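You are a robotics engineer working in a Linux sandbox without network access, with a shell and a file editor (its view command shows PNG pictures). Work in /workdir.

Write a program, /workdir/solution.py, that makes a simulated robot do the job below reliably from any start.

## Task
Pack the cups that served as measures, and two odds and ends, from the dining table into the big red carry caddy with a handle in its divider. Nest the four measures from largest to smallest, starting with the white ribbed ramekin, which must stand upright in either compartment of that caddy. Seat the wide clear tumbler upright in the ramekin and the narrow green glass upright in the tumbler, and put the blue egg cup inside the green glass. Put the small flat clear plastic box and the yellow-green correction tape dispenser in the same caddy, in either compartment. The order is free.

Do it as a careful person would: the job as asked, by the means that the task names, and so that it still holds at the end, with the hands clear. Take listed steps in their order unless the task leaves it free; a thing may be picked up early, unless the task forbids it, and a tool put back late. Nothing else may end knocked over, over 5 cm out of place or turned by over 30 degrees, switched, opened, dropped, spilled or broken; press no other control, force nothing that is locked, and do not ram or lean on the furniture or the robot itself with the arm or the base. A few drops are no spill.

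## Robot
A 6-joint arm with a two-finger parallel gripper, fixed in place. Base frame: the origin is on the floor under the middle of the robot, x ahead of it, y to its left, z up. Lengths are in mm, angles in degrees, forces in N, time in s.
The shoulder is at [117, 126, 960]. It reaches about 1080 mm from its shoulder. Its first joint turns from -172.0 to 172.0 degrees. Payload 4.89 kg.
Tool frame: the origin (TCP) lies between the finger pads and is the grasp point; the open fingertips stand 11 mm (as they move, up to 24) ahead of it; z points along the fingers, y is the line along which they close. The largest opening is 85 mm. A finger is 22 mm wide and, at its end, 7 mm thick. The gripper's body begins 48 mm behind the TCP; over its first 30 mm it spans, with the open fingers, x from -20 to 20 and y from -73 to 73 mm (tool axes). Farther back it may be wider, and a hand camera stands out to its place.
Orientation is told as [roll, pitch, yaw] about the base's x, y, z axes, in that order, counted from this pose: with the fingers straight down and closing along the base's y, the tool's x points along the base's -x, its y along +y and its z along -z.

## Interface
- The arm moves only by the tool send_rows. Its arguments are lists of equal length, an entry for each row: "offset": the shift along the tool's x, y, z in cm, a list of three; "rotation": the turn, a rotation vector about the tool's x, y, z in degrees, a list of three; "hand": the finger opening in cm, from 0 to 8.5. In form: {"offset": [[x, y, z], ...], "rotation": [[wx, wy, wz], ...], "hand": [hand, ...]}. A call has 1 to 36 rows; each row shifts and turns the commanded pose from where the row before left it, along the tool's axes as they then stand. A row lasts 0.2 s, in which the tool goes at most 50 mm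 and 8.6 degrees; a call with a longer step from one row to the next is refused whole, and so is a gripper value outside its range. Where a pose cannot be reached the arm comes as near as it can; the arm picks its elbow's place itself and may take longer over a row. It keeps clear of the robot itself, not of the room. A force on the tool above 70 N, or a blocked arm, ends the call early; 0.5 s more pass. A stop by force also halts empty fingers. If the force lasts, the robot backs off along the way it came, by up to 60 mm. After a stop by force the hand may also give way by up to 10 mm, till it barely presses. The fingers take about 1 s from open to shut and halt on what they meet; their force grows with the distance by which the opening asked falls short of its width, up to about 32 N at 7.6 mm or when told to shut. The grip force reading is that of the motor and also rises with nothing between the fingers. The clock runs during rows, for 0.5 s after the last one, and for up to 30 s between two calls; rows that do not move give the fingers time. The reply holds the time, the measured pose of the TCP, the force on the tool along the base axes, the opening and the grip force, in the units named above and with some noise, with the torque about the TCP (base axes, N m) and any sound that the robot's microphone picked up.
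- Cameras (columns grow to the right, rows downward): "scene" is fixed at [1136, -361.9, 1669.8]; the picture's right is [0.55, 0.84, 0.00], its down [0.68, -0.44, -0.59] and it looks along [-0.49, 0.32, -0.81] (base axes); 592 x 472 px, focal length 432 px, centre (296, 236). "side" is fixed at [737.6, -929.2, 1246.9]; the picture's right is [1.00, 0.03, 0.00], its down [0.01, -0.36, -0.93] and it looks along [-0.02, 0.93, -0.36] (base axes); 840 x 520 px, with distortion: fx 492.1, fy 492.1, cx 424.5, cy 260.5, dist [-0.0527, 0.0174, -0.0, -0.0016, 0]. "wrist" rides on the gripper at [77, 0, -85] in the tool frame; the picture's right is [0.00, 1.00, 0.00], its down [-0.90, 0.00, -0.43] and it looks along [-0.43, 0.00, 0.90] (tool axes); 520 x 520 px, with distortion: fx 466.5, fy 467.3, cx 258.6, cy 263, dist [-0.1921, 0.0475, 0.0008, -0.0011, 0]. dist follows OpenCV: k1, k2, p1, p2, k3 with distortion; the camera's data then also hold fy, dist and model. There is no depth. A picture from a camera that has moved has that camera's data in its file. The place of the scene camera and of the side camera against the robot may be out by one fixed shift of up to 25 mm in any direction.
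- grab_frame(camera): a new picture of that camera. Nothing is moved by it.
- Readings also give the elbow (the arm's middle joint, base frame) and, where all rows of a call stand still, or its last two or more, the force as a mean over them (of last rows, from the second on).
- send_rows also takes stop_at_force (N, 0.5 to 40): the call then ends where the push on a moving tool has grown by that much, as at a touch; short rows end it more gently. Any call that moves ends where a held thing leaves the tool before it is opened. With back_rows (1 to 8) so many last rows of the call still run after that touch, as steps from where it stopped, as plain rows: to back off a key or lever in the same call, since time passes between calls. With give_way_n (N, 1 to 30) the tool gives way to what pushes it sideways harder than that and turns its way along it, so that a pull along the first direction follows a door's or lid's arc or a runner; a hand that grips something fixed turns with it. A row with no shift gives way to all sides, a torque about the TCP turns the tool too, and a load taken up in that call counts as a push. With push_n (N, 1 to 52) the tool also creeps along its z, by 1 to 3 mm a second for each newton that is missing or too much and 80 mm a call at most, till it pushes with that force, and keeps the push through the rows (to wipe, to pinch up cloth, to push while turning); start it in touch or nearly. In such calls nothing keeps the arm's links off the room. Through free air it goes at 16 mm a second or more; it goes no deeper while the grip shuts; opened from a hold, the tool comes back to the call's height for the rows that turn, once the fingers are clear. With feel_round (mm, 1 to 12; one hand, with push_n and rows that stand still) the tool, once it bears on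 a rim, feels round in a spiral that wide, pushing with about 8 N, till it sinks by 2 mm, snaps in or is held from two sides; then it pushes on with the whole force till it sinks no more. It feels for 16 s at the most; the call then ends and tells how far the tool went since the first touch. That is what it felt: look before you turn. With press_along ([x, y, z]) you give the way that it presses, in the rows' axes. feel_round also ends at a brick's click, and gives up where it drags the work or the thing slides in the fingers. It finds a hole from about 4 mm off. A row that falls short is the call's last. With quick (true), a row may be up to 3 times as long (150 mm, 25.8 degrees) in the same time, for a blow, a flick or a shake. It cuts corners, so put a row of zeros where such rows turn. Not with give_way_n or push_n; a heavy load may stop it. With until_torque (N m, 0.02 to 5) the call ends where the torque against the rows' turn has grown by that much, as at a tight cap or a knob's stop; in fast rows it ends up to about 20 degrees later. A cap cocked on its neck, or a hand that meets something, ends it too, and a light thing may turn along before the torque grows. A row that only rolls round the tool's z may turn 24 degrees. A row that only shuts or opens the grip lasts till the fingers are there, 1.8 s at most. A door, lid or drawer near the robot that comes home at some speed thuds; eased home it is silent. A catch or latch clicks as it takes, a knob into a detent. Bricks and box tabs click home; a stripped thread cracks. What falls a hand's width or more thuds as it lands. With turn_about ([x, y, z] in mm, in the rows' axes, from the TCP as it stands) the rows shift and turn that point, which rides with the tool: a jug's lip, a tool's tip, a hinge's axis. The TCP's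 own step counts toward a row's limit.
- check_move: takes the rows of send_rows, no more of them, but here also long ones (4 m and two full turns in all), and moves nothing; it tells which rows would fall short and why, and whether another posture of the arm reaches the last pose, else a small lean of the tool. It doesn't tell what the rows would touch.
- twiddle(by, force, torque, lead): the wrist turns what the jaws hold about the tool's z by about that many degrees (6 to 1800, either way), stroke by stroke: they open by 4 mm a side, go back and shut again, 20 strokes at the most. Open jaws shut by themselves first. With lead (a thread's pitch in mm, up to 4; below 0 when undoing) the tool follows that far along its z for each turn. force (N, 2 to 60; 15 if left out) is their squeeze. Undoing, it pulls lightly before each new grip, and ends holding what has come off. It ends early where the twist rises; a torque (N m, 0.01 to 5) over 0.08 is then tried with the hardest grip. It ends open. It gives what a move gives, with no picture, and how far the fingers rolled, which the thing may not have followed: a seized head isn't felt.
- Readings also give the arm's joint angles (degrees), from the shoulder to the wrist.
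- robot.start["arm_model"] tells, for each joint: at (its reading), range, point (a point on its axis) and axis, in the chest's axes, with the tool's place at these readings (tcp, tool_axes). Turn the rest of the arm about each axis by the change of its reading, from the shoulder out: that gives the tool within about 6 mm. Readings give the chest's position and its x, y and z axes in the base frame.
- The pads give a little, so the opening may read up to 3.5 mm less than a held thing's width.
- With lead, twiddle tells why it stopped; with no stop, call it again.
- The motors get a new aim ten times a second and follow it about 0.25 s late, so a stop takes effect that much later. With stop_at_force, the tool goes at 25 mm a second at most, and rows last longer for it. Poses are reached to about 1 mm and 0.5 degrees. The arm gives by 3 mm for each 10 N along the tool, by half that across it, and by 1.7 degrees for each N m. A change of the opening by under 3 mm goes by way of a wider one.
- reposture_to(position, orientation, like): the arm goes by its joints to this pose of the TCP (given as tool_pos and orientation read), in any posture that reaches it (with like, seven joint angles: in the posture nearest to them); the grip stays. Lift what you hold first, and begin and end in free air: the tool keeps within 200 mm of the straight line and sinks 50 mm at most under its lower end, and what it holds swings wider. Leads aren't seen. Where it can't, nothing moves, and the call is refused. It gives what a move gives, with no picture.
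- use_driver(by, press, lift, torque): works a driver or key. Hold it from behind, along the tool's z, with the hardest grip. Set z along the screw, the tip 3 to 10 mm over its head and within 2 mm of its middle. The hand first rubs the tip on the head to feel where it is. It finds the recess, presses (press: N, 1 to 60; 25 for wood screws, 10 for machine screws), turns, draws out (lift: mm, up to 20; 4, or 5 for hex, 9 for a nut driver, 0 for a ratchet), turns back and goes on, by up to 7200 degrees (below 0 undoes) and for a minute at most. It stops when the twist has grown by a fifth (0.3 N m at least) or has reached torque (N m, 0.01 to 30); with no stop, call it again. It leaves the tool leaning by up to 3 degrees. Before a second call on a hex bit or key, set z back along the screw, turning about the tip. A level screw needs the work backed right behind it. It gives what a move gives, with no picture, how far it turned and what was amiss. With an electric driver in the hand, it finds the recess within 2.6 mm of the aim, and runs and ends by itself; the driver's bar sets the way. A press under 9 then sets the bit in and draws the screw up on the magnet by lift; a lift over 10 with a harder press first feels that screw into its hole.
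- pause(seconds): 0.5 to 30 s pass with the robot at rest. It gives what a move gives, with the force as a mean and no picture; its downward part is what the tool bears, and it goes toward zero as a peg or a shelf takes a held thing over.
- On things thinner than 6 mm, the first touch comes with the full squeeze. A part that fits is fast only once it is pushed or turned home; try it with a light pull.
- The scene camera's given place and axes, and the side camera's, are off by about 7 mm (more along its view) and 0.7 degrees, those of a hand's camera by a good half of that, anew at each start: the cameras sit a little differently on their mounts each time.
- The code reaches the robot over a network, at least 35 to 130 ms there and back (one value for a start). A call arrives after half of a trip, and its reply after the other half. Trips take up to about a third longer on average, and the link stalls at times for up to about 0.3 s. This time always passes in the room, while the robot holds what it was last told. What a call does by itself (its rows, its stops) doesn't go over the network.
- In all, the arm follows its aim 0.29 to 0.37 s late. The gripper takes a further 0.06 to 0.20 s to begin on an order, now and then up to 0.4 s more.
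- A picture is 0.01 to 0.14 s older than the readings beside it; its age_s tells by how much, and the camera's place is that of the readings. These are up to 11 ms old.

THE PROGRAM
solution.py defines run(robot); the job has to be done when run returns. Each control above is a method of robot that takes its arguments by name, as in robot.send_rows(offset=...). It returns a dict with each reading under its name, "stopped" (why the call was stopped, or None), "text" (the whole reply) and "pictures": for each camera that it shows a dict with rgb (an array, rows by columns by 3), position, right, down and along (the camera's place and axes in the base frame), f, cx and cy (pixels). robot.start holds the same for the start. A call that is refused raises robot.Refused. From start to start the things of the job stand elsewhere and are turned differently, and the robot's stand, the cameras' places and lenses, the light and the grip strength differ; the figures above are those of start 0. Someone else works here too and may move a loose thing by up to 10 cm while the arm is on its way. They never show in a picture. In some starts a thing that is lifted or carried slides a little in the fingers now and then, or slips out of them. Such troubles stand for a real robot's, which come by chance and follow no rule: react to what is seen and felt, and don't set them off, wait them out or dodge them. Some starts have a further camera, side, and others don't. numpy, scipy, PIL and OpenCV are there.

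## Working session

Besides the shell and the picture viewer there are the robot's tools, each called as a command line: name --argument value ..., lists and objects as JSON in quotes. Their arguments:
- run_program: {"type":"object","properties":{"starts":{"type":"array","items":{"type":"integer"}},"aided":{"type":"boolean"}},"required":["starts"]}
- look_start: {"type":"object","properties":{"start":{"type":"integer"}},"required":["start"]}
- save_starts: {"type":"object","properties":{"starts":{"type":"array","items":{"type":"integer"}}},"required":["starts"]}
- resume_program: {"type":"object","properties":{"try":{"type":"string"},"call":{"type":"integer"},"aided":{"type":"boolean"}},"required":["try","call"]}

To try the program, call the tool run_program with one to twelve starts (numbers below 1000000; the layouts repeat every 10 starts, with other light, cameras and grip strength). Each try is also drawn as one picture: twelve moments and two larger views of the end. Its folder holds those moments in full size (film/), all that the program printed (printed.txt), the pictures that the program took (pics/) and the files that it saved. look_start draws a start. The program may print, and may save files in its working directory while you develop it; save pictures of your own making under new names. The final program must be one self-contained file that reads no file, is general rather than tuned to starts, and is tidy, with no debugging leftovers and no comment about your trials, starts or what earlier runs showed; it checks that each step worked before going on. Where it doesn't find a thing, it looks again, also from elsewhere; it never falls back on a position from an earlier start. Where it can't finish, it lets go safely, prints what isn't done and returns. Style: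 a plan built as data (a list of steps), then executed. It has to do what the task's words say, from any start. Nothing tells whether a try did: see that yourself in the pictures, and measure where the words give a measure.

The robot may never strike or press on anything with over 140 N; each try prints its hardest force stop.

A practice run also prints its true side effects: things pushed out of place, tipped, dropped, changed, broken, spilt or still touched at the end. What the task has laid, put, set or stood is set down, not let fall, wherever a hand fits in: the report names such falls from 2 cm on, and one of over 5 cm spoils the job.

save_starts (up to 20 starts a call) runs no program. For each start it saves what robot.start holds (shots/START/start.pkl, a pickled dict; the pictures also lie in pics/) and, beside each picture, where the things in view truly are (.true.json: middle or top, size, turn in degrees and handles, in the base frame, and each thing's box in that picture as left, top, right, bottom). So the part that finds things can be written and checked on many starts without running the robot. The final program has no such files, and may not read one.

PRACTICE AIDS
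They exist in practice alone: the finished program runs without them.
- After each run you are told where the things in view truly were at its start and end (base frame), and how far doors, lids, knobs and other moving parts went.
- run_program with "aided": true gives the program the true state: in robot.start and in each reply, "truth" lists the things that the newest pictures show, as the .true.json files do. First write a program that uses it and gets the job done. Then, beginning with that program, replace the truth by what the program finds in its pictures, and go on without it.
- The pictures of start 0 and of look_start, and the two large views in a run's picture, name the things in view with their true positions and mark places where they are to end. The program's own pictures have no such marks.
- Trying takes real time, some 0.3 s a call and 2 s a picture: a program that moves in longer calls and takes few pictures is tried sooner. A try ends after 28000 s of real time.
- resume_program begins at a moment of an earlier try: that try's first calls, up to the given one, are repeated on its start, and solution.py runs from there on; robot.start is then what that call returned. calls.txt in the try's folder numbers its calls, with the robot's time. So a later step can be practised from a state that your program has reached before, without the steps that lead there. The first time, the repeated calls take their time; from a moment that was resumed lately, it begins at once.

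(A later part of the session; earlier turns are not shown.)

View /workdir/v/scene0.png

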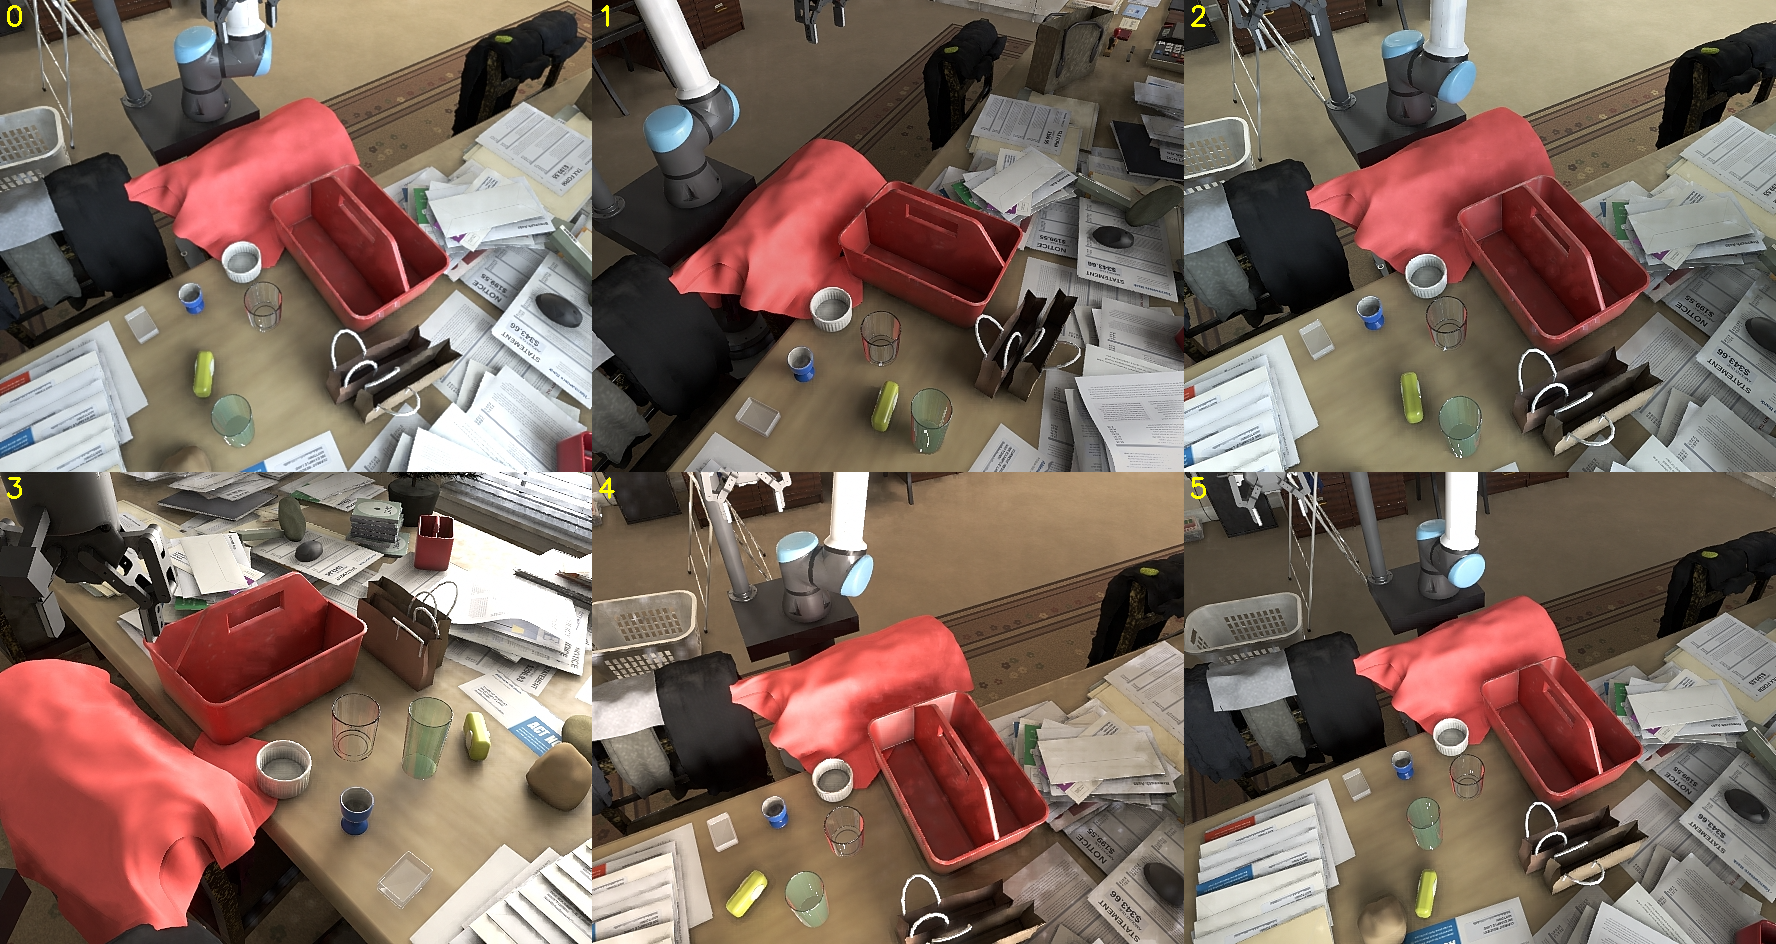

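View /workdir/v/scene1.png

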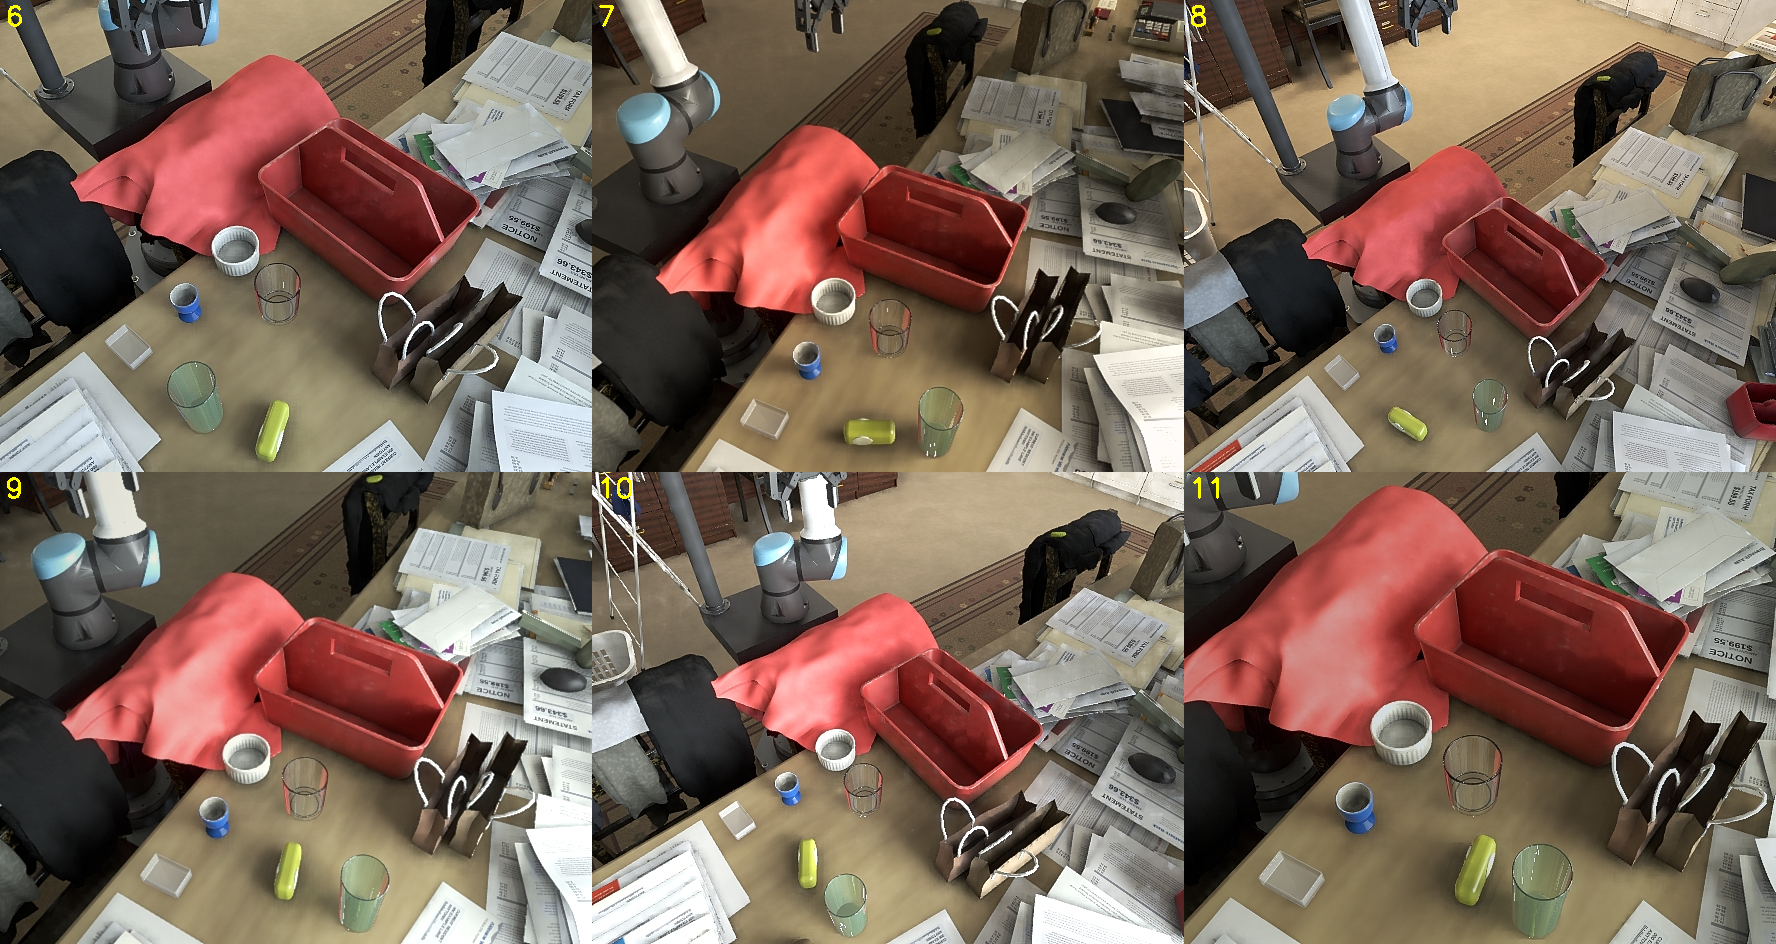

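View /workdir/v/wrist0.png

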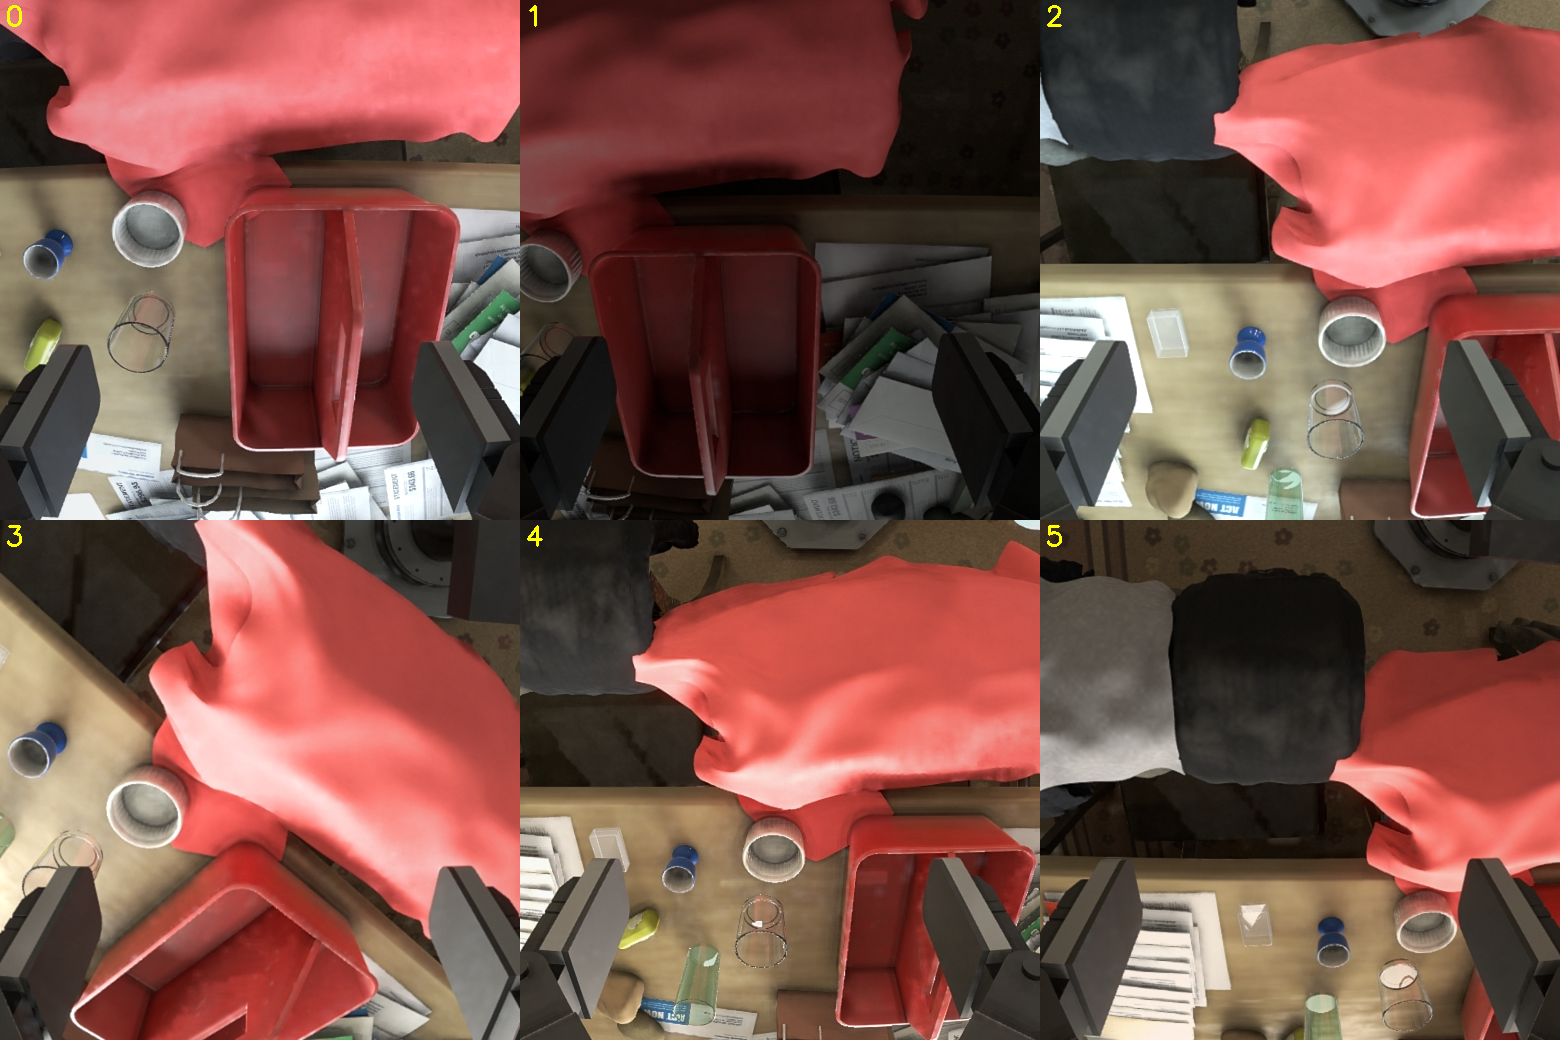

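```bash
cd /workdir; cat > lib0.py <<'E'
import numpy as np, pickle
from scipy.spatial.transform import Rotation as Rot
R0=np.diag([-1.,1.,-1.])
def rot_of(o): return Rot.from_euler('xyz',o,degrees=True).as_matrix()@R0
def down(yaw,tilt=0,roll=0):
    return Rot.from_euler('z',yaw,degrees=True).as_matrix()@R0@Rot.from_euler('y',tilt,degrees=True).as_matrix()@Rot.from_euler('x',roll,degrees=True).as_matrix()
class Arm:
    def __init__(s,robot):
        s.r=robot; s.last=robot.start; s.hand=robot.start['gripper_width']/10; s.log=[]
        s.p,s.R=s.pose()
    def pose(s): return np.array(s.last['tool_pos'],float),rot_of(s.last['orientation'])
    def go(s,p,R=None,hand=None,step=45,hold=0,**kw):
        p0,Ra=s.p,s.R
        R=Ra if R is None else R
        p=np.array(p,float)
        if hand is not None: s.hand=hand/10
        rv=Rot.from_matrix(Ra.T@R).as_rotvec()
        n=max(1,int(np.ceil(max(np.linalg.norm(p-p0)/step,np.degrees(np.linalg.norm(rv))/8))))
        off=[];ro=[];Rc=Ra
        for i in range(n):
            off.append((Rc.T@(p-p0)/n/10).tolist()); ro.append(np.degrees(rv/n).tolist()); Rc=Rc@Rot.from_rotvec(rv/n).as_matrix()
        off+=[[0,0,0]]*hold; ro+=[[0,0,0]]*hold
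        for i in range(0,len(off),36):
            s.last=s.r.send_rows(offset=off[i:i+36],rotation=ro[i:i+36],hand=[min(8.5,s.hand)]*len(off[i:i+36]),**kw)
            if s.last['stopped']: break
        s.p,s.R=p,R
        if s.last['stopped']: s.p,s.R=s.pose()
        l=s.last
        print('go',np.round(p,1),'->',l['tool_pos'],l['orientation'],'F',l['wrist_force'],'w',l['gripper_width'],l['finger_force'],'t',l['time_s'],l['stopped'],list(l.get('pictures',{})))
        return s.last
    def shot(s,cam,tag):
        r=s.r.grab_frame(camera=cam)
        s.log.append((tag,cam,r['pictures'][cam],{k:v for k,v in s.last.items() if k!='pictures'}))
        return r
    def save(s,name='log.pkl'): pickle.dump(s.log,open(name,'wb'))
E
cat > exp1.py <<'E'
def run(robot):
    a=Arm(robot)
    print(robot.start.get('truth'))
    a.go([700,-300,1200],down(0),hold=1)
    print(a.last['text'])
    r=a.shot('wrist','over'); print(r.keys(), r['text'])
    # gripper before the side camera
    a.go([730,-640,1090],down(90),hold=1)
    for w in (85,60,40,20,0):
        a.go(a.p,hand=w,hold=7); a.shot('side',f'grip90_{w}'); a.shot('wrist',f'fing_{w}')
    a.go([730,-640,1090],down(0),hold=1); a.shot('side','grip0_0')
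    a.go([730,-640,1090],down(-90),hold=1); a.shot('side','gripm90_0')
    a.go([730,-640,1090],down(0),hand=85,hold=1); a.shot('side','grip0_85')
    a.go([730,-640,1020],down(0),hand=85,hold=1); a.shot('side','grip0_85b')
    a.go([730,-400,1100],down(0),hand=85,hold=1)
    for tag,xy,z in [('caddy',(741,50),1150),('caddy2',(741,-15),1060),('ram',(621,-180),950),('tum',(760,-200),980),('egg',(650,-320),930),('box',(635,-437),930),('tape',(809,-370),950),('glass',(937,-361),1000)]:
        a.go([a.p[0],a.p[1],max(z,a.p[2])])
        a.go([xy[0]-20,xy[1],a.p[2]])
        a.go([xy[0]-20,xy[1],z],hold=1); a.shot('wrist',tag)
    a.save()
E
cat lib0.py exp1.py > solution.py
```

```text
(no output)
```

run_program --starts '[0]' --aided true

```text
start 0: the program ran to its end; ended at 65 s after 59 calls; force stops 0; side effects: none; picture: runs/002_start0/film.png
truly, at the start (base frame, mm): ramekin middle [621.0, -180.0, 795.0], turned 179.0 degrees; carry caddy middle [741.0, 50.0, 876.0], turned 0.0 degrees; tumbler middle [760.0, -200.0, 816.0], turned 180.0 degrees; water glass middle [937.0, -361.0, 835.0], turned 154.0 degrees; egg cup middle [650.0, -320.0, 801.0], turned 180.0 degrees; clear clip box middle [635.0, -437.0, 781.0], turned -175.0 degrees; correction tape middle [809.0, -370.0, 792.0], turned -32.0 degrees
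truly, at the end (base frame, mm): ramekin middle [621.0, -180.0, 795.0], turned 179.0 degrees; carry caddy middle [741.0, 50.0, 876.0], turned 0.0 degrees; tumbler middle [760.0, -200.0, 816.0], turned 180.0 degrees; water glass middle [937.0, -361.0, 835.0], turned 154.0 degrees; egg cup middle [650.0, -320.0, 801.0], turned 180.0 degrees; clear clip box middle [635.0, -437.0, 781.0], turned -175.0 degrees; correction tape middle [809.0, -370.0, 792.0], turned -32.0 degrees; envelope middle [659.0, -657.0, 780.0], turned -93.0 degrees; envelope middle [691.0, -661.0, 786.0], turned -92.0 degrees; envelope middle [722.0, -665.0, 787.0], turned -92.0 degrees; stapled statement middle [694.0, -633.0, 772.0], turned -178.0 degrees; catalog middle [738.0, -662.0, 776.0], turned 178.0 degrees; envelope middle [754.0, -670.0, 787.0], turned -93.0 degrees; envelope middle [779.0, -674.0, 788.0], turned -93.0 degrees; envelope middle [815.0, -678.0, 788.0], turned -98.0 degrees; file folder middle [710.0, -961.0, 773.0], turned -88.0 degrees
21.   50. 1150.] -> [798.8, -379.2, 1114.6] [0.2, -1.0, -42.5] F [0.0, -0.5, 0.2] w 85.3 0.1 t 37.2 None []
go [ 721.   50. 1150.] -> [798.8, -379.2, 1114.6] [0.2, -1.0, -42.5] F [0.1, -0.2, 0.0] w 85.3 0.2 t 38.5 None []
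go [ 721.  -15. 1150.] -> [754.5, -425.5, 1114.0] [0.3, -0.9, -42.5] F [-0.6, 0.4, -0.3] w 85.3 0.1 t 39.7 None []
go [ 721.  -15. 1060.] -> [759.2, -428.3, 1024.6] [0.2, -0.9, -42.5] F [0.1, -0.3, 0.3] w 85.3 0.1 t 41.1 None []
go [ 721.  -15. 1060.] -> [759.2, -428.3, 1024.6] [0.2, -1.0, -42.5] F [-0.4, -0.5, -0.4] w 85.3 0.0 t 42.2 None []
go [ 601. -180. 1060.] -> [558.3, -469.6, 1021.6] [0.3, -1.0, -42.5] F [0.1, 0.5, 0.7] w 85.3 0.0 t 44.0 None []
go [ 601. -180.  950.] -> [558.4, -471.5, 911.3] [0.2, -0.9, -42.5] F [-0.1, -0.2, -0.3] w 85.3 0.0 t 45.7 None []
go [ 601. -180.  980.] -> [558.6, -470.1, 940.9] [0.2, -1.0, -42.5] F [-0.8, -0.3, -0.6] w 85.3 0.0 t 46.8 None []
go [ 740. -200.  980.] -> [646.6, -576.7, 943.7] [0.2, -0.8, -42.5] F [1.0, -1.3, -0.5] w 85.3 0.0 t 48.4 None []
go [ 740. -200.  980.] -> [646.8, -577.6, 943.8] [0.2, -1.0, -42.5] F [-0.1, -0.4, -0.8] w 85.3 0.1 t 49.6 None []
go [ 740. -200.  980.] -> [646.9, -577.6, 943.8] [0.2, -1.0, -42.5] F [-0.1, 0.2, -0.5] w 85.3 0.1 t 50.7 None []
go [ 630. -320.  980.] -> [484.9, -591.5, 940.5] [0.3, -1.1, -42.5] F [-0.4, 0.2, -0.5] w 85.3 0.0 t 52.3 None []
go [ 630. -320.  930.] -> [482.9, -593.2, 892.4] [0.2, -1.0, -42.5] F [0.4, -0.8, 0.2] w 85.3 0.1 t 53.7 None []
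go [ 630. -320.  930.] -> [482.9, -593.1, 892.5] [0.2, -1.0, -42.5] F [-0.2, -0.5, -0.1] w 85.3 0.1 t 54.8 None []
go [ 615. -437.  930.] -> [396.1, -669.8, 891.3] [0.3, -1.0, -42.4] F [2.8, 0.0, 0.4] w 85.6 0.1 t 56.2 None []
go [ 615. -437.  930.] -> [395.9, -669.9, 891.0] [0.1, -0.9, -42.5] F [1.1, 0.7, 1.5] w 85.6 0.0 t 57.4 None []
go [ 615. -437.  950.] -> [394.3, -669.8, 910.2] [0.2, -1.0, -42.5] F [0.1, -0.1, -0.6] w 85.2 0.1 t 58.5 None []
go [ 789. -370.  950.] -> [566.7, -737.0, 913.6] [0.1, -0.9, -42.5] F [0.5, -0.3, 0.7] w 85.2 0.1 t 60.5 None []
go [ 789. -370.  950.] -> [566.6, -737.1, 913.9] [0.2, -1.0, -42.5] F [-0.1, -0.4, -0.2] w 85.2 0.1 t 61.8 None []
go [ 789. -370. 1000.] -> [567.2, -735.4, 965.2] [0.1, -1.1, -42.5] F [-0.3, 0.4, 1.0] w 85.2 0.0 t 63.1 None []
go [ 917. -361. 1000.] -> [568.3, -736.4, 964.5] [0.2, -1.3, -42.5] F [-0.5, -0.4, 1.4] w 85.2 0.1 t 64.1 None []
go [ 917. -361. 1000.] -> [568.4, -736.3, 964.4] [0.2, -1.3, -42.5] F [0.0, 0.6, 0.2] w 85.2 0.1 t 65.3 None []
```

```bash
cd /workdir; ls runs/002_start0 runs/002_start0/pics | head -60; head -c 7000 runs/002_start0/printed.txt | cut -c1-700 | tail -n +2; head -30 runs/002_start0/calls.txt | cut -c1-200
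```

```text
runs/002_start0:
calls.txt
film
film.png
log.pkl
pics
printed.txt
solution.py

runs/002_start0/pics:
000_scene.json
000_scene.png
000_side.json
000_side.png
000_wrist.json
000_wrist.png
002_wrist.json
002_wrist.png
006_side.json
006_side.png
007_wrist.json
007_wrist.png
010_side.json
010_side.png
011_wrist.json
011_wrist.png
013_side.json
013_side.png
014_wrist.json
014_wrist.png
017_side.json
017_side.png
018_wrist.json
018_wrist.png
020_side.json
020_side.png
021_wrist.json
021_wrist.png
024_side.json
024_side.png
026_side.json
026_side.png
029_side.json
029_side.png
031_side.json
031_side.png
037_wrist.json
037_wrist.png
042_wrist.json
042_wrist.png
046_wrist.json
046_wrist.png
051_wrist.json
051_wrist.png
056_wrist.json
056_wrist.png
061_wrist.json
061_wrist.png
065_wrist.json
065_wrist.png
go [ 700. -300. 1200.] -> [699.8, -299.1, 1198.8] [0.0, 0.0, 0.0] F [-0.5, -0.2, -0.5] w 84.9 0.1 t 2.6 None []
time_s: 2.6
tool_pos: [699.8, -299.1, 1198.8]
orientation: [0.0, 0.0, 0.0]
wrist_force: [-0.5, -0.2, -0.5]
wrist_torque: [-0.01, 0.03, 0.02]
gripper_width: 84.9
finger_force: 0.1
joint angles: [-36.0, 31.1, 0.0, 41.6, 72.7, 90.0, -36.0]
elbow: [243.1, -123.5, 1323.8]
joints allow a turn about the tool's z of: [210.0, -140.0]
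chest position: [-0.0, 0.0, 959.9]
chest axes: [[1.0, -0.0001, 0.0], [0.0001, 1.0, 0.0], [0.0, 0.0, 1.0]]
dict_keys(['stopped', 'text', 'taken', 'truth', 'pictures']) taken
go [ 730. -640. 1090.] -> [715.8, -477.6, 1140.3] [-0.2, -0.1, 47.5] F [0.7, 0.0, -0.2] w 84.9 0.0 t 5.0 None []
go [ 730. -640. 1090.] -> [715.9, -477.6, 1140.4] [-0.2, -0.1, 47.5] F [0.3, -0.1, -0.7] w 84.9 0.1 t 7.4 None []
go [ 730. -640. 1090.] -> [715.9, -477.6, 1140.5] [-0.2, -0.1, 47.5] F [0.4, -0.3, 0.3] w 60.5 0.1 t 10.7 None []
go [ 730. -640. 1090.] -> [715.9, -477.6, 1140.4] [-0.2, -0.1, 47.5] F [0.4, 0.0, -0.2] w 40.4 0.0 t 13.7 None []
go [ 730. -640. 1090.] -> [715.9, -477.6, 1140.5] [-0.2, -0.1, 47.5] F [0.2, 0.1, -0.4] w 20.4 0.0 t 16.9 None []
go [ 730. -640. 1090.] -> [715.9, -477.6, 1140.4] [-0.2, -0.1, 47.5] F [0.1, 0.0, 0.6] w 0.1 23.1 t 20.0 None []
go [ 730. -640. 1090.] -> [714.8, -477.3, 1140.4] [-0.2, -0.2, -42.3] F [0.4, 0.2, -0.3] w 0.1 23.8 t 23.6 None []
go [ 730. -640. 1090.] -> [714.6, -477.4, 1140.0] [0.1, -0.1, -132.4] F [0.1, -0.1, -0.2] w 0.1 23.5 t 27.1 None []
go [ 730. -640. 1090.] -> [714.0, -476.9, 1140.9] [0.2, -0.2, -42.4] F [0.7, 0.0, -0.5] w 85.3 0.0 t 30.6 None []
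go [ 730. -640. 1020.] -> [714.9, -477.9, 1069.4] [0.2, -0.1, -42.5] F [0.2, 0.2, -0.2] w 85.3 0.1 t 32.2 None []
go [ 730. -400. 1100.] -> [795.6, -389.1, 1107.5] [0.1, -0.6, -42.5] F [-0.3, 0.1, 0.0] w 85.3 0.0 t 34.0 None []
go [ 730. -400. 1150.] -> [793.5, -388.0, 1115.0] [0.2, -0.9, -42.5] F [1.3, -0.1, -0.3] w 85.3 0.1 t 35.0 None []
go [ 721.   50. 1150.] -> [799.0, -378.9, 1114.7] [0.2, -1.1, -42.5] F [-0.8, 0.3, 0.6] w 85.3 0.1 t 36.0 None []
go [ 721.   50. 1150.] -> [798.8, -379.2, 1114.6] [0.2, -1.0, -42.5] F [0.0, -0.5, 0.2] w 85.3 0.1 t 37.2 None []
go [ 721.   50. 1150.] -> [798.8, -379.2, 1114.6] [0.2, -1.0, -42.5] F [0.1, -0.2, 0.0] w 85.3 0.2 t 38.5 None []
go [ 721.  -15. 1150.] -> [754.5, -425.5, 1114.0] [0.3, -0.9, -42.5] F [-0.6, 0.4, -0.3] w 85.3 0.1 t 39.7 None []
go [ 721.  -15. 1060.] -> [759.2, -428.3, 1024.6] [0.2, -0.9, -42.5] F [0.1, -0.3, 0.3] w 85.3 0.1 t 41.1 None []
go [ 721.  -15. 1060.] -> [759.2, -428.3, 1024.6] [0.2, -1.0, -42.5] F [-0.4, -0.5, -0.4] w 85.3 0.0 t 42.2 None []
go [ 601. -180. 1060.] -> [558.3, -469.6, 1021.6] [0.3, -1.0, -42.5] F [0.1, 0.5, 0.7] w 85.3 0.0 t 44.0 None []
go [ 601. -180.  950.] -> [558.4, -471.5, 911.3] [0.2, -0.9, -42.5] F [-0.1, -0.2, -0.3] w 85.3 0.0 t 45.7 None []
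go [ 601. -180.  980.] -> [558.6, -470.1, 940.9] [0.2, -1.0, -42.5] F [-0.8, -0.3, -0.6] w 85.3 0.0 t 46.8 None []
go [ 740. -200.  980.] -> [646.6, -576.7, 943.7] [0.2, -0.8, -42.5] F [1.0, -1.3, -0.5] w 85.3 0.0 t 48.4 None []
go [ 740. -200.  980.] -> [646.8, -577.6, 943.8] [0.2, -1.0, -42.5] F [-0.1, -0.4, -0.8] w 85.3 0.1 t 49.6 None []
go [ 740. -200.  980.] -> [646.9, -577.6, 943.8] [0.2, -1.0, -42.5] F [-0.1, 0.2, -0.5] w 85.3 0.1 t 50.7 None []
go [ 630. -320.  980.] -> [484.9, -591.5, 940.5] [0.3, -1.1, -42.5] F [-0.4, 0.2, -0.5] w 85.3 0.0 t 52.3 None []
go [ 630. -320.  930.] -> [482.9, -593.2, 892.4] [0.2, -1.0, -42.5] F [0.4, -0.8, 0.2] w 85.3 0.1 t 53.7 None []
go [ 630. -320.  930.] -> [482.9, -593.1, 892.5] [0.2, -1.0, -42.5] F [-0.2, -0.5, -0.1] w 85.3 0.1 t 54.8 None []
go [ 615. -437.  930.] -> [396.1, -669.8, 891.3] [0.3, -1.0, -42.4] F [2.8, 0.0, 0.4] w 85.6 0.1 t 56.2 None []
go [ 615. -437.  930.] -> [395.9, -669.9, 891.0] [0.1, -0.9, -42.5] F [1.1, 0.7, 1.5] w 85.6 0.0 t 57.4 None []
go [ 615. -437.  950.] -> [394.3, -669.8, 910.2] [0.2, -1.0, -42.5] F [0.1, -0.1, -0.6] w 85.2 0.1 t 58.5 None []
go [ 789. -370.  950.] -> [566.7, -737.0, 913.6] [0.1, -0.9, -42.5] F [0.5, -0.3, 0.7] w 85.2 0.1 t 60.5 None []
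go [ 789. -370.  950.] -> [566.6, -737.1, 913.9] [0.2, -1.0, -42.5] F [-0.1, -0.4, -0.2] w 85.2 0.1 t 61.8 None []
go [ 789. -370. 1000.] -> [567.2, -735.4, 965.2] [0.1, -1.1, -42.5] F [-0.3, 0.4, 1.0] w 85.2 0.0 t 63.1 None []
go [ 917. -361. 1000.] -> [568.3, -736.4, 964.5] [0.2, -1.3, -42.5] F [-0.5, -0.4, 1.4] w 85.2 0.1 t 64.1 None []
go [ 917. -361. 1000.] -> [568.4, -736.3, 964.4] [0.2, -1.3, -42.5] F [0.0, 0.6, 0.2] w 85.2 0.1 t 65.3 None []
1 2.6 s send_rows
2 2.7 s grab_frame
3 5.0 s send_rows
4 7.4 s send_rows
5 7.5 s grab_frame
6 7.6 s grab_frame
7 10.7 s send_rows
8 10.8 s grab_frame
9 10.9 s grab_frame
10 13.7 s send_rows
11 14.0 s grab_frame
12 14.1 s grab_frame
13 16.9 s send_rows
14 17.0 s grab_frame
15 17.2 s grab_frame
16 20.0 s send_rows
17 20.1 s grab_frame
18 20.2 s grab_frame
19 23.6 s send_rows
20 23.7 s grab_frame
21 27.1 s send_rows
22 27.2 s grab_frame
23 30.6 s send_rows
24 30.7 s grab_frame
25 32.2 s send_rows
26 32.3 s grab_frame
27 34.0 s send_rows
28 35.0 s send_rows
29 36.0 s send_rows
30 37.2 s send_rows
```

```bash
cd /workdir; cat > vz.py <<'E'
import pickle,cv2,numpy as np
from lib0 import *
def K(p): return np.array([[p['f'],0,p['cx']],[0,p.get('fy',p['f']),p['cy']],[0,0,1.]])
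def Rc(p): return np.array([p['right'],p['down'],p['along']],float)
def proj(p,X):
    X=np.asarray(X,float).reshape(-1,3); Y=(X-p['position'])@Rc(p).T
    return cv2.projectPoints(Y,np.zeros(3),np.zeros(3),K(p),np.array(p.get('dist',np.zeros(5)),float))[0].reshape(-1,2)
def plane_view(p,o,u,v,ur,vr,s=3,grid=10):
    U,V=np.meshgrid(np.arange(ur[0],ur[1],1/s),np.arange(vr[0],vr[1],1/s))
    X=o+U[...,None]*u+V[...,None]*v
    q=proj(p,X).reshape(U.shape+(2,)).astype(np.float32)
    im=cv2.remap(np.ascontiguousarray(p['rgb'][:,:,::-1]),q[...,0],q[...,1],cv2.INTER_CUBIC)
    return im
def grid(im,ur,vr,s,g=20):
    im=im.copy()
    for a in range(int(np.ceil(ur[0]/g)*g),int(ur[1]),g):
        x=int((a-ur[0])*s); ov=im.copy(); cv2.line(ov,(x,0),(x,im.shape[0]),(0,255,255),1); im=cv2.addWeighted(ov,.3,im,.7,0); cv2.putText(im,str(a),(x+1,10),0,.35,(0,0,255),1)
    for a in range(int(np.ceil(vr[0]/g)*g),int(vr[1]),g):
        y=int((a-vr[0])*s); ov=im.copy(); cv2.line(ov,(0,y),(im.shape[1],y),(0,255,255),1); im=cv2.addWeighted(ov,.3,im,.7,0); cv2.putText(im,str(a),(0,y-1),0,.35,(0,0,255),1)
    return im
def tile(ims,n):
    h=max(i.shape[0] for i in ims); w=max(i.shape[1] for i in ims)
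    ims=[cv2.copyMakeBorder(i,0,h-i.shape[0],0,w-i.shape[1],0) for i in ims]
    while len(ims)%n: ims.append(np.zeros_like(ims[0]))
    return np.vstack([np.hstack(ims[i:i+n]) for i in range(0,len(ims),n)])
E
python3 -c "
from vz import *
L=pickle.load(open('runs/002_start0/log.pkl','rb'))
ims=[p['rgb'][:,:,::-1] for t,c,p,r in L if t in('over','fing_0','fing_40','ram','caddy','glass')]
cv2.imwrite('v/a.png',tile(ims,3))
"; python3 -c "
import cv2
cv2.imwrite('/workdir/v/b.png',cv2.imread('/workdir/runs/002_start0/pics/031_side.png'))"
```

```text
(no output)
```

View /workdir/v/a.png

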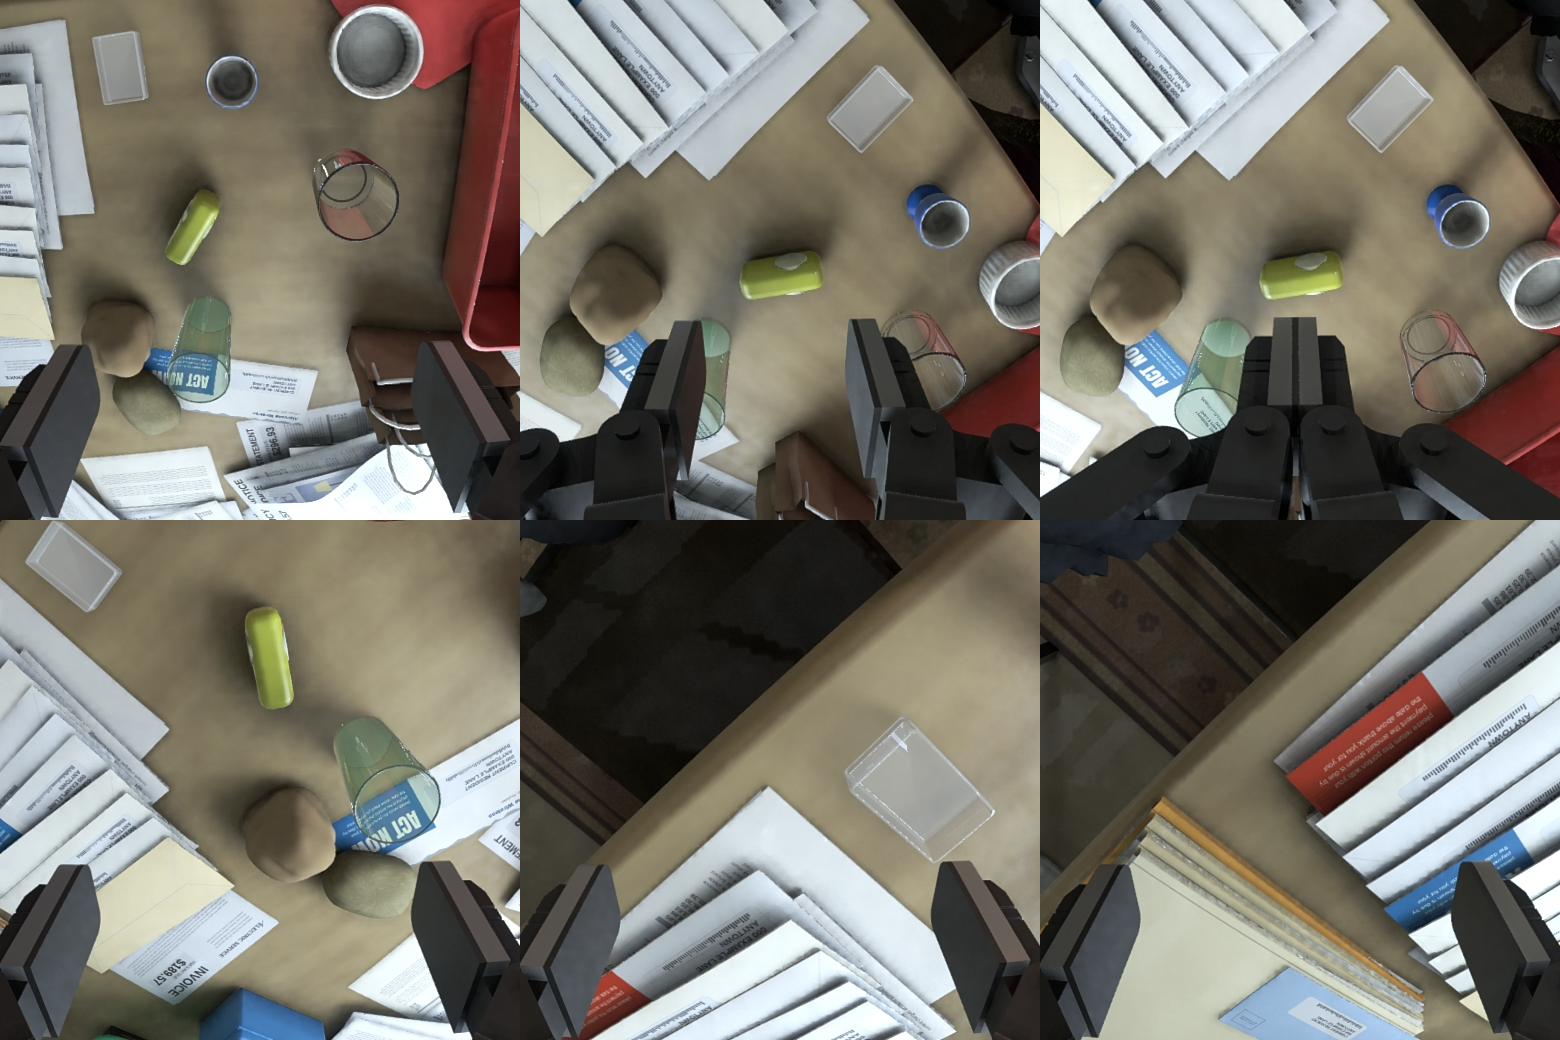

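```bash
cd /workdir; cat >> lib0.py <<'E'
class Kin:
    def __init__(s,start):
        m=start['arm_model']; P=np.array(m['point']); A=np.array(m['axis']); q=np.radians(m['at'])
        s.o=np.array(start['chest position']); s.b=P[0]; s.range=np.array(m['range'])
        n=A[1]; z=np.array([0,0,1.]); tcp=np.array(m['tcp'])
        flat=lambda v:v-n*(v@n)
        s.a2=np.linalg.norm(flat(P[3]-P[1])); s.a3=np.linalg.norm(flat(P[4]-P[3]))
        W=P[5]+A[5]*((P[6]-P[5])@A[5])
        s.d4=(W-s.b)@n; s.d5=np.linalg.norm(flat(W-P[4])); s.d6=np.linalg.norm(tcp-W)
    def ik(s,p,R):
        W=np.array(p,float)-s.o-s.b-R[:,2]*s.d6
        r=np.hypot(W[0],W[1]); q1=np.arctan2(W[1],W[0])-np.arcsin(s.d4/r)
        f=np.array([np.cos(q1),np.sin(q1),0]); n=np.array([-f[1],f[0],0])
        a=np.cross(R[:,2],n); a/=np.linalg.norm(a)
        V=W-a*s.d5; x,z=V@f,V[2]; D=np.hypot(x,z)
        c=np.clip((D*D-s.a2**2-s.a3**2)/(2*s.a2*s.a3),-1,1); q3=np.arccos(c)
        q2=np.arctan2(x,z)-np.arctan2(s.a3*np.sin(q3),s.a2+s.a3*c)
        q4=q2+q3+np.arctan2(a[2],a@f)
        q5=np.arccos(R[:,2]@n)
        q6=np.arctan2(R[:,1]@a,-R[:,0]@a)
        return np.degrees([q1,q2,q3,q4,q5,q6]),s.a2+s.a3-D
E
python3 -c "
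from vz import *
L=pickle.load(open('runs/002_start0/log.pkl','rb'))
k=Kin(pickle.load(open('shots/0/start.pkl','rb'))); print(vars(k))
for t,c,p,r in L[::2]:
    q,m=k.ik(r['tool_pos'],rot_of(r['orientation'])); print(t,r['joint angles'],q.round(1),round(m,1))
for xy,z in [((937,-361),870),((952,-325),870),((993,-431),795),((493,-892),795),((810,-250),850),((791,160),900),((880,40),850)]:
    az=np.degrees(np.arctan2(xy[1],xy[0]-60))
    print(xy,[(t,round(k.ik([*xy,z],down(az,-t))[1]),round(k.ik([*xy,z+150],down(az,-t))[1])) for t in (0,10,20,30,40)], down(az,-20)[:,2].round(2))
"
```

```text
{'o': array([ -0. ,   0. , 959.9]), 'b': array([60.,  0.,  0.]), 'range': array([[-170.,  170.],
       [ -95.,  112.],
       [   0.,    0.],
       [   2.,  164.],
       [ -66.,  273.],
       [-170.,  170.],
       [-175.,  175.]]), 'a2': np.float64(424.9558567879441), 'a3': np.float64(392.02545090504435), 'd4': np.float64(134.01402), 'd5': np.float64(99.98262592969124), 'd6': np.float64(242.1100034552272)}
over [-36.0, 31.1, 0.0, 41.6, 72.7, 90.0, -36.0] [-36.   31.1  41.6  72.6  90.  -36. ] 53.1
fing_85 [-45.6, 57.9, 0.0, 2.0, 60.1, 89.9, -93.1] [-45.6  58.3   1.2  59.7  89.9 -93.1] 0.0
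fing_60 [-45.6, 57.9, 0.0, 2.0, 60.1, 89.9, -93.1] [-45.6  58.9   0.   59.1  89.9 -93.1] -0.0
fing_40 [-45.6, 57.9, 0.0, 2.0, 60.1, 89.9, -93.1] [-45.6  58.3   1.2  59.7  89.9 -93.1] 0.0
fing_20 [-45.6, 57.9, 0.0, 2.0, 60.1, 89.9, -93.1] [-45.6  58.9   0.   59.1  89.9 -93.1] -0.0
fing_0 [-45.6, 57.9, 0.0, 2.0, 60.1, 89.9, -93.1] [-45.6  58.3   1.2  59.7  89.9 -93.1] 0.0
gripm90_0 [-45.6, 56.3, 0.0, 5.4, 61.8, 90.1, 86.8] [-45.6  56.5   4.9  61.5  90.1  86.8] 0.7
grip0_85b [-45.7, 47.2, 0.0, 33.5, 80.9, 89.8, -3.2] [-45.7  47.3  33.5  80.8  89.8  -3.2] 34.5
caddy2 [-40.9, 47.5, 0.0, 39.9, 88.4, 89.8, 1.6] [-40.9  47.5  39.8  88.2  89.8   1.6] 48.7
tum [-54.0, 48.9, 0.0, 49.2, 99.0, 89.6, -11.5] [-54.   48.9  49.2  99.   89.6 -11.5] 74.1
box [-73.9, 40.0, 0.0, 73.1, 113.8, 89.4, -31.4] [-73.9  40.   73.1 113.8  89.4 -31.4] 160.2
glass [-64.2, 71.8, 0.0, 1.6, 74.6, 89.4, -21.6] [-64.2  72.1   0.9  74.2  89.3 -21.7] 0.0
(937, -361) [(0, -36, -75), (10, 8, -29), (20, 49, 15), (30, 84, 55), (40, 112, 90)] [ 0.32 -0.13 -0.94]
(952, -325) [(0, -37, -76), (10, 7, -30), (20, 48, 14), (30, 83, 54), (40, 111, 89)] [ 0.32 -0.12 -0.94]
(993, -431) [(0, -105, -130), (10, -63, -85), (20, -25, -43), (30, 7, -6), (40, 31, 25)] [ 0.31 -0.14 -0.94]
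(493, -892) [(0, -69, -94), (10, -26, -49), (20, 12, -7), (30, 44, 30), (40, 68, 61)] [ 0.15 -0.31 -0.94]
(810, -250) [(0, 125, 82), (10, 169, 128), (20, 210, 172), (30, 246, 214), (40, 274, 250)] [ 0.32 -0.11 -0.94]
(791, 160) [(0, 155, 99), (10, 201, 145), (20, 243, 191), (30, 282, 235), (40, 313, 274)] [ 0.33  0.07 -0.94]
(880, 40) [(0, 95, 53), (10, 139, 99), (20, 180, 143), (30, 215, 184), (40, 242, 220)] [ 0.34  0.02 -0.94]
```

```bash
cd /workdir; python3 - <<'E'
s=open('lib0.py').read()
s=s.replace("s.p,s.R=s.pose()\n    def pose","s.p,s.R=s.pose(); s.k=Kin(robot.start)\n    def pose")
s=s.replace("        if hand is not None: s.hand=hand/10\n","        if hand is not None: s.hand=hand/10\n        q,m=s.k.ik(p,R)\n        if m<3: print('UNREACHABLE',p,m); return\n")
s=s.replace("if s.last['stopped']: s.p,s.R=s.pose()","if s.last['stopped'] or np.linalg.norm(s.pose()[0]-p)>4: s.p,s.R=s.pose()")
s=s.replace("l['stopped'],list(l.get('pictures',{})))","l['stopped'])")
s+='''
def look_pose(target,yaw,tilt,dist,up=0):
    R=down(yaw,tilt)
    d=Rot.from_euler('y',-25.5-up,degrees=True).apply([0,0,1.])
    return np.array(target)-R@(np.array([77,0,-85.])+d*dist),R
'''
open('lib0.py','w').write(s)
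E
cat > exp1.py <<'E'
def run(robot):
    a=Arm(robot)
    a.go([600,-300,1150],down(0),hold=1)
    a.go([500,-660,1080],down(-90),hold=1)
    a.go([500,-660,1080],down(0),hold=1); a.shot('side','y0_85')
    for w in (0,): a.go(a.p,hand=w,hold=7); a.shot('side',f'y0_{w}')
    a.go([500,-660,1080],down(60),hold=1); a.shot('side','y60_0')
    for w in (0,10,25,50,70,85):
        a.go(a.p,hand=w,hold=5); a.shot('side',f'y60_{w}'); a.shot('wrist',f'fing_{w}')
    a.go([500,-660,1080],down(-30),hold=1); a.shot('side','ym30_85')
    a.go([500,-660,1080],down(-120),hold=1); a.shot('side','ym120_85')
    a.go([500,-660,1080],down(-30),hold=1)
    a.go([600,-300,1100],down(0),hold=1)
    views=[('caddy',(741,50,850),0,0,400),('caddy_b',(741,-15,800),0,20,400),('caddy_c',(741,50,870),90,-10,400),('caddy_d',(741,50,870),70,-35,480),
      ('ram',(621,-180,800),0,20,260),('ram_s',(621,-180,800),60,-30,260),('tum',(760,-200,820),0,15,280),('tum_s',(760,-200,820),30,-35,280),
      ('egg',(650,-320,800),0,15,230),('egg_s',(650,-320,800),30,-35,230),('box',(635,-437,780),0,15,230),('box_s',(635,-437,780),0,-25,230),
      ('tape',(809,-370,790),0,5,240),('tape_s',(809,-370,790),30,-30,240),('glass',(937,-361,840),-20,-15,280),('glass_s',(937,-361,840),0,-40,260)]
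    for tag,t,yaw,tilt,d in views:
        p,R=look_pose(t,yaw,tilt,d,-5)
        a.go([a.p[0],a.p[1],max(1030,a.p[2])]) if a.k.ik([a.p[0],a.p[1],1030],a.R)[1]>5 else a.go([a.p[0]-60,a.p[1],1030])
        a.go([p[0],p[1],max(p[2],1030)],R)
        a.go(p,R,hold=1); a.shot('wrist',tag)
    a.save()
E
cat lib0.py exp1.py > solution.py
```

```text
(no output)
```

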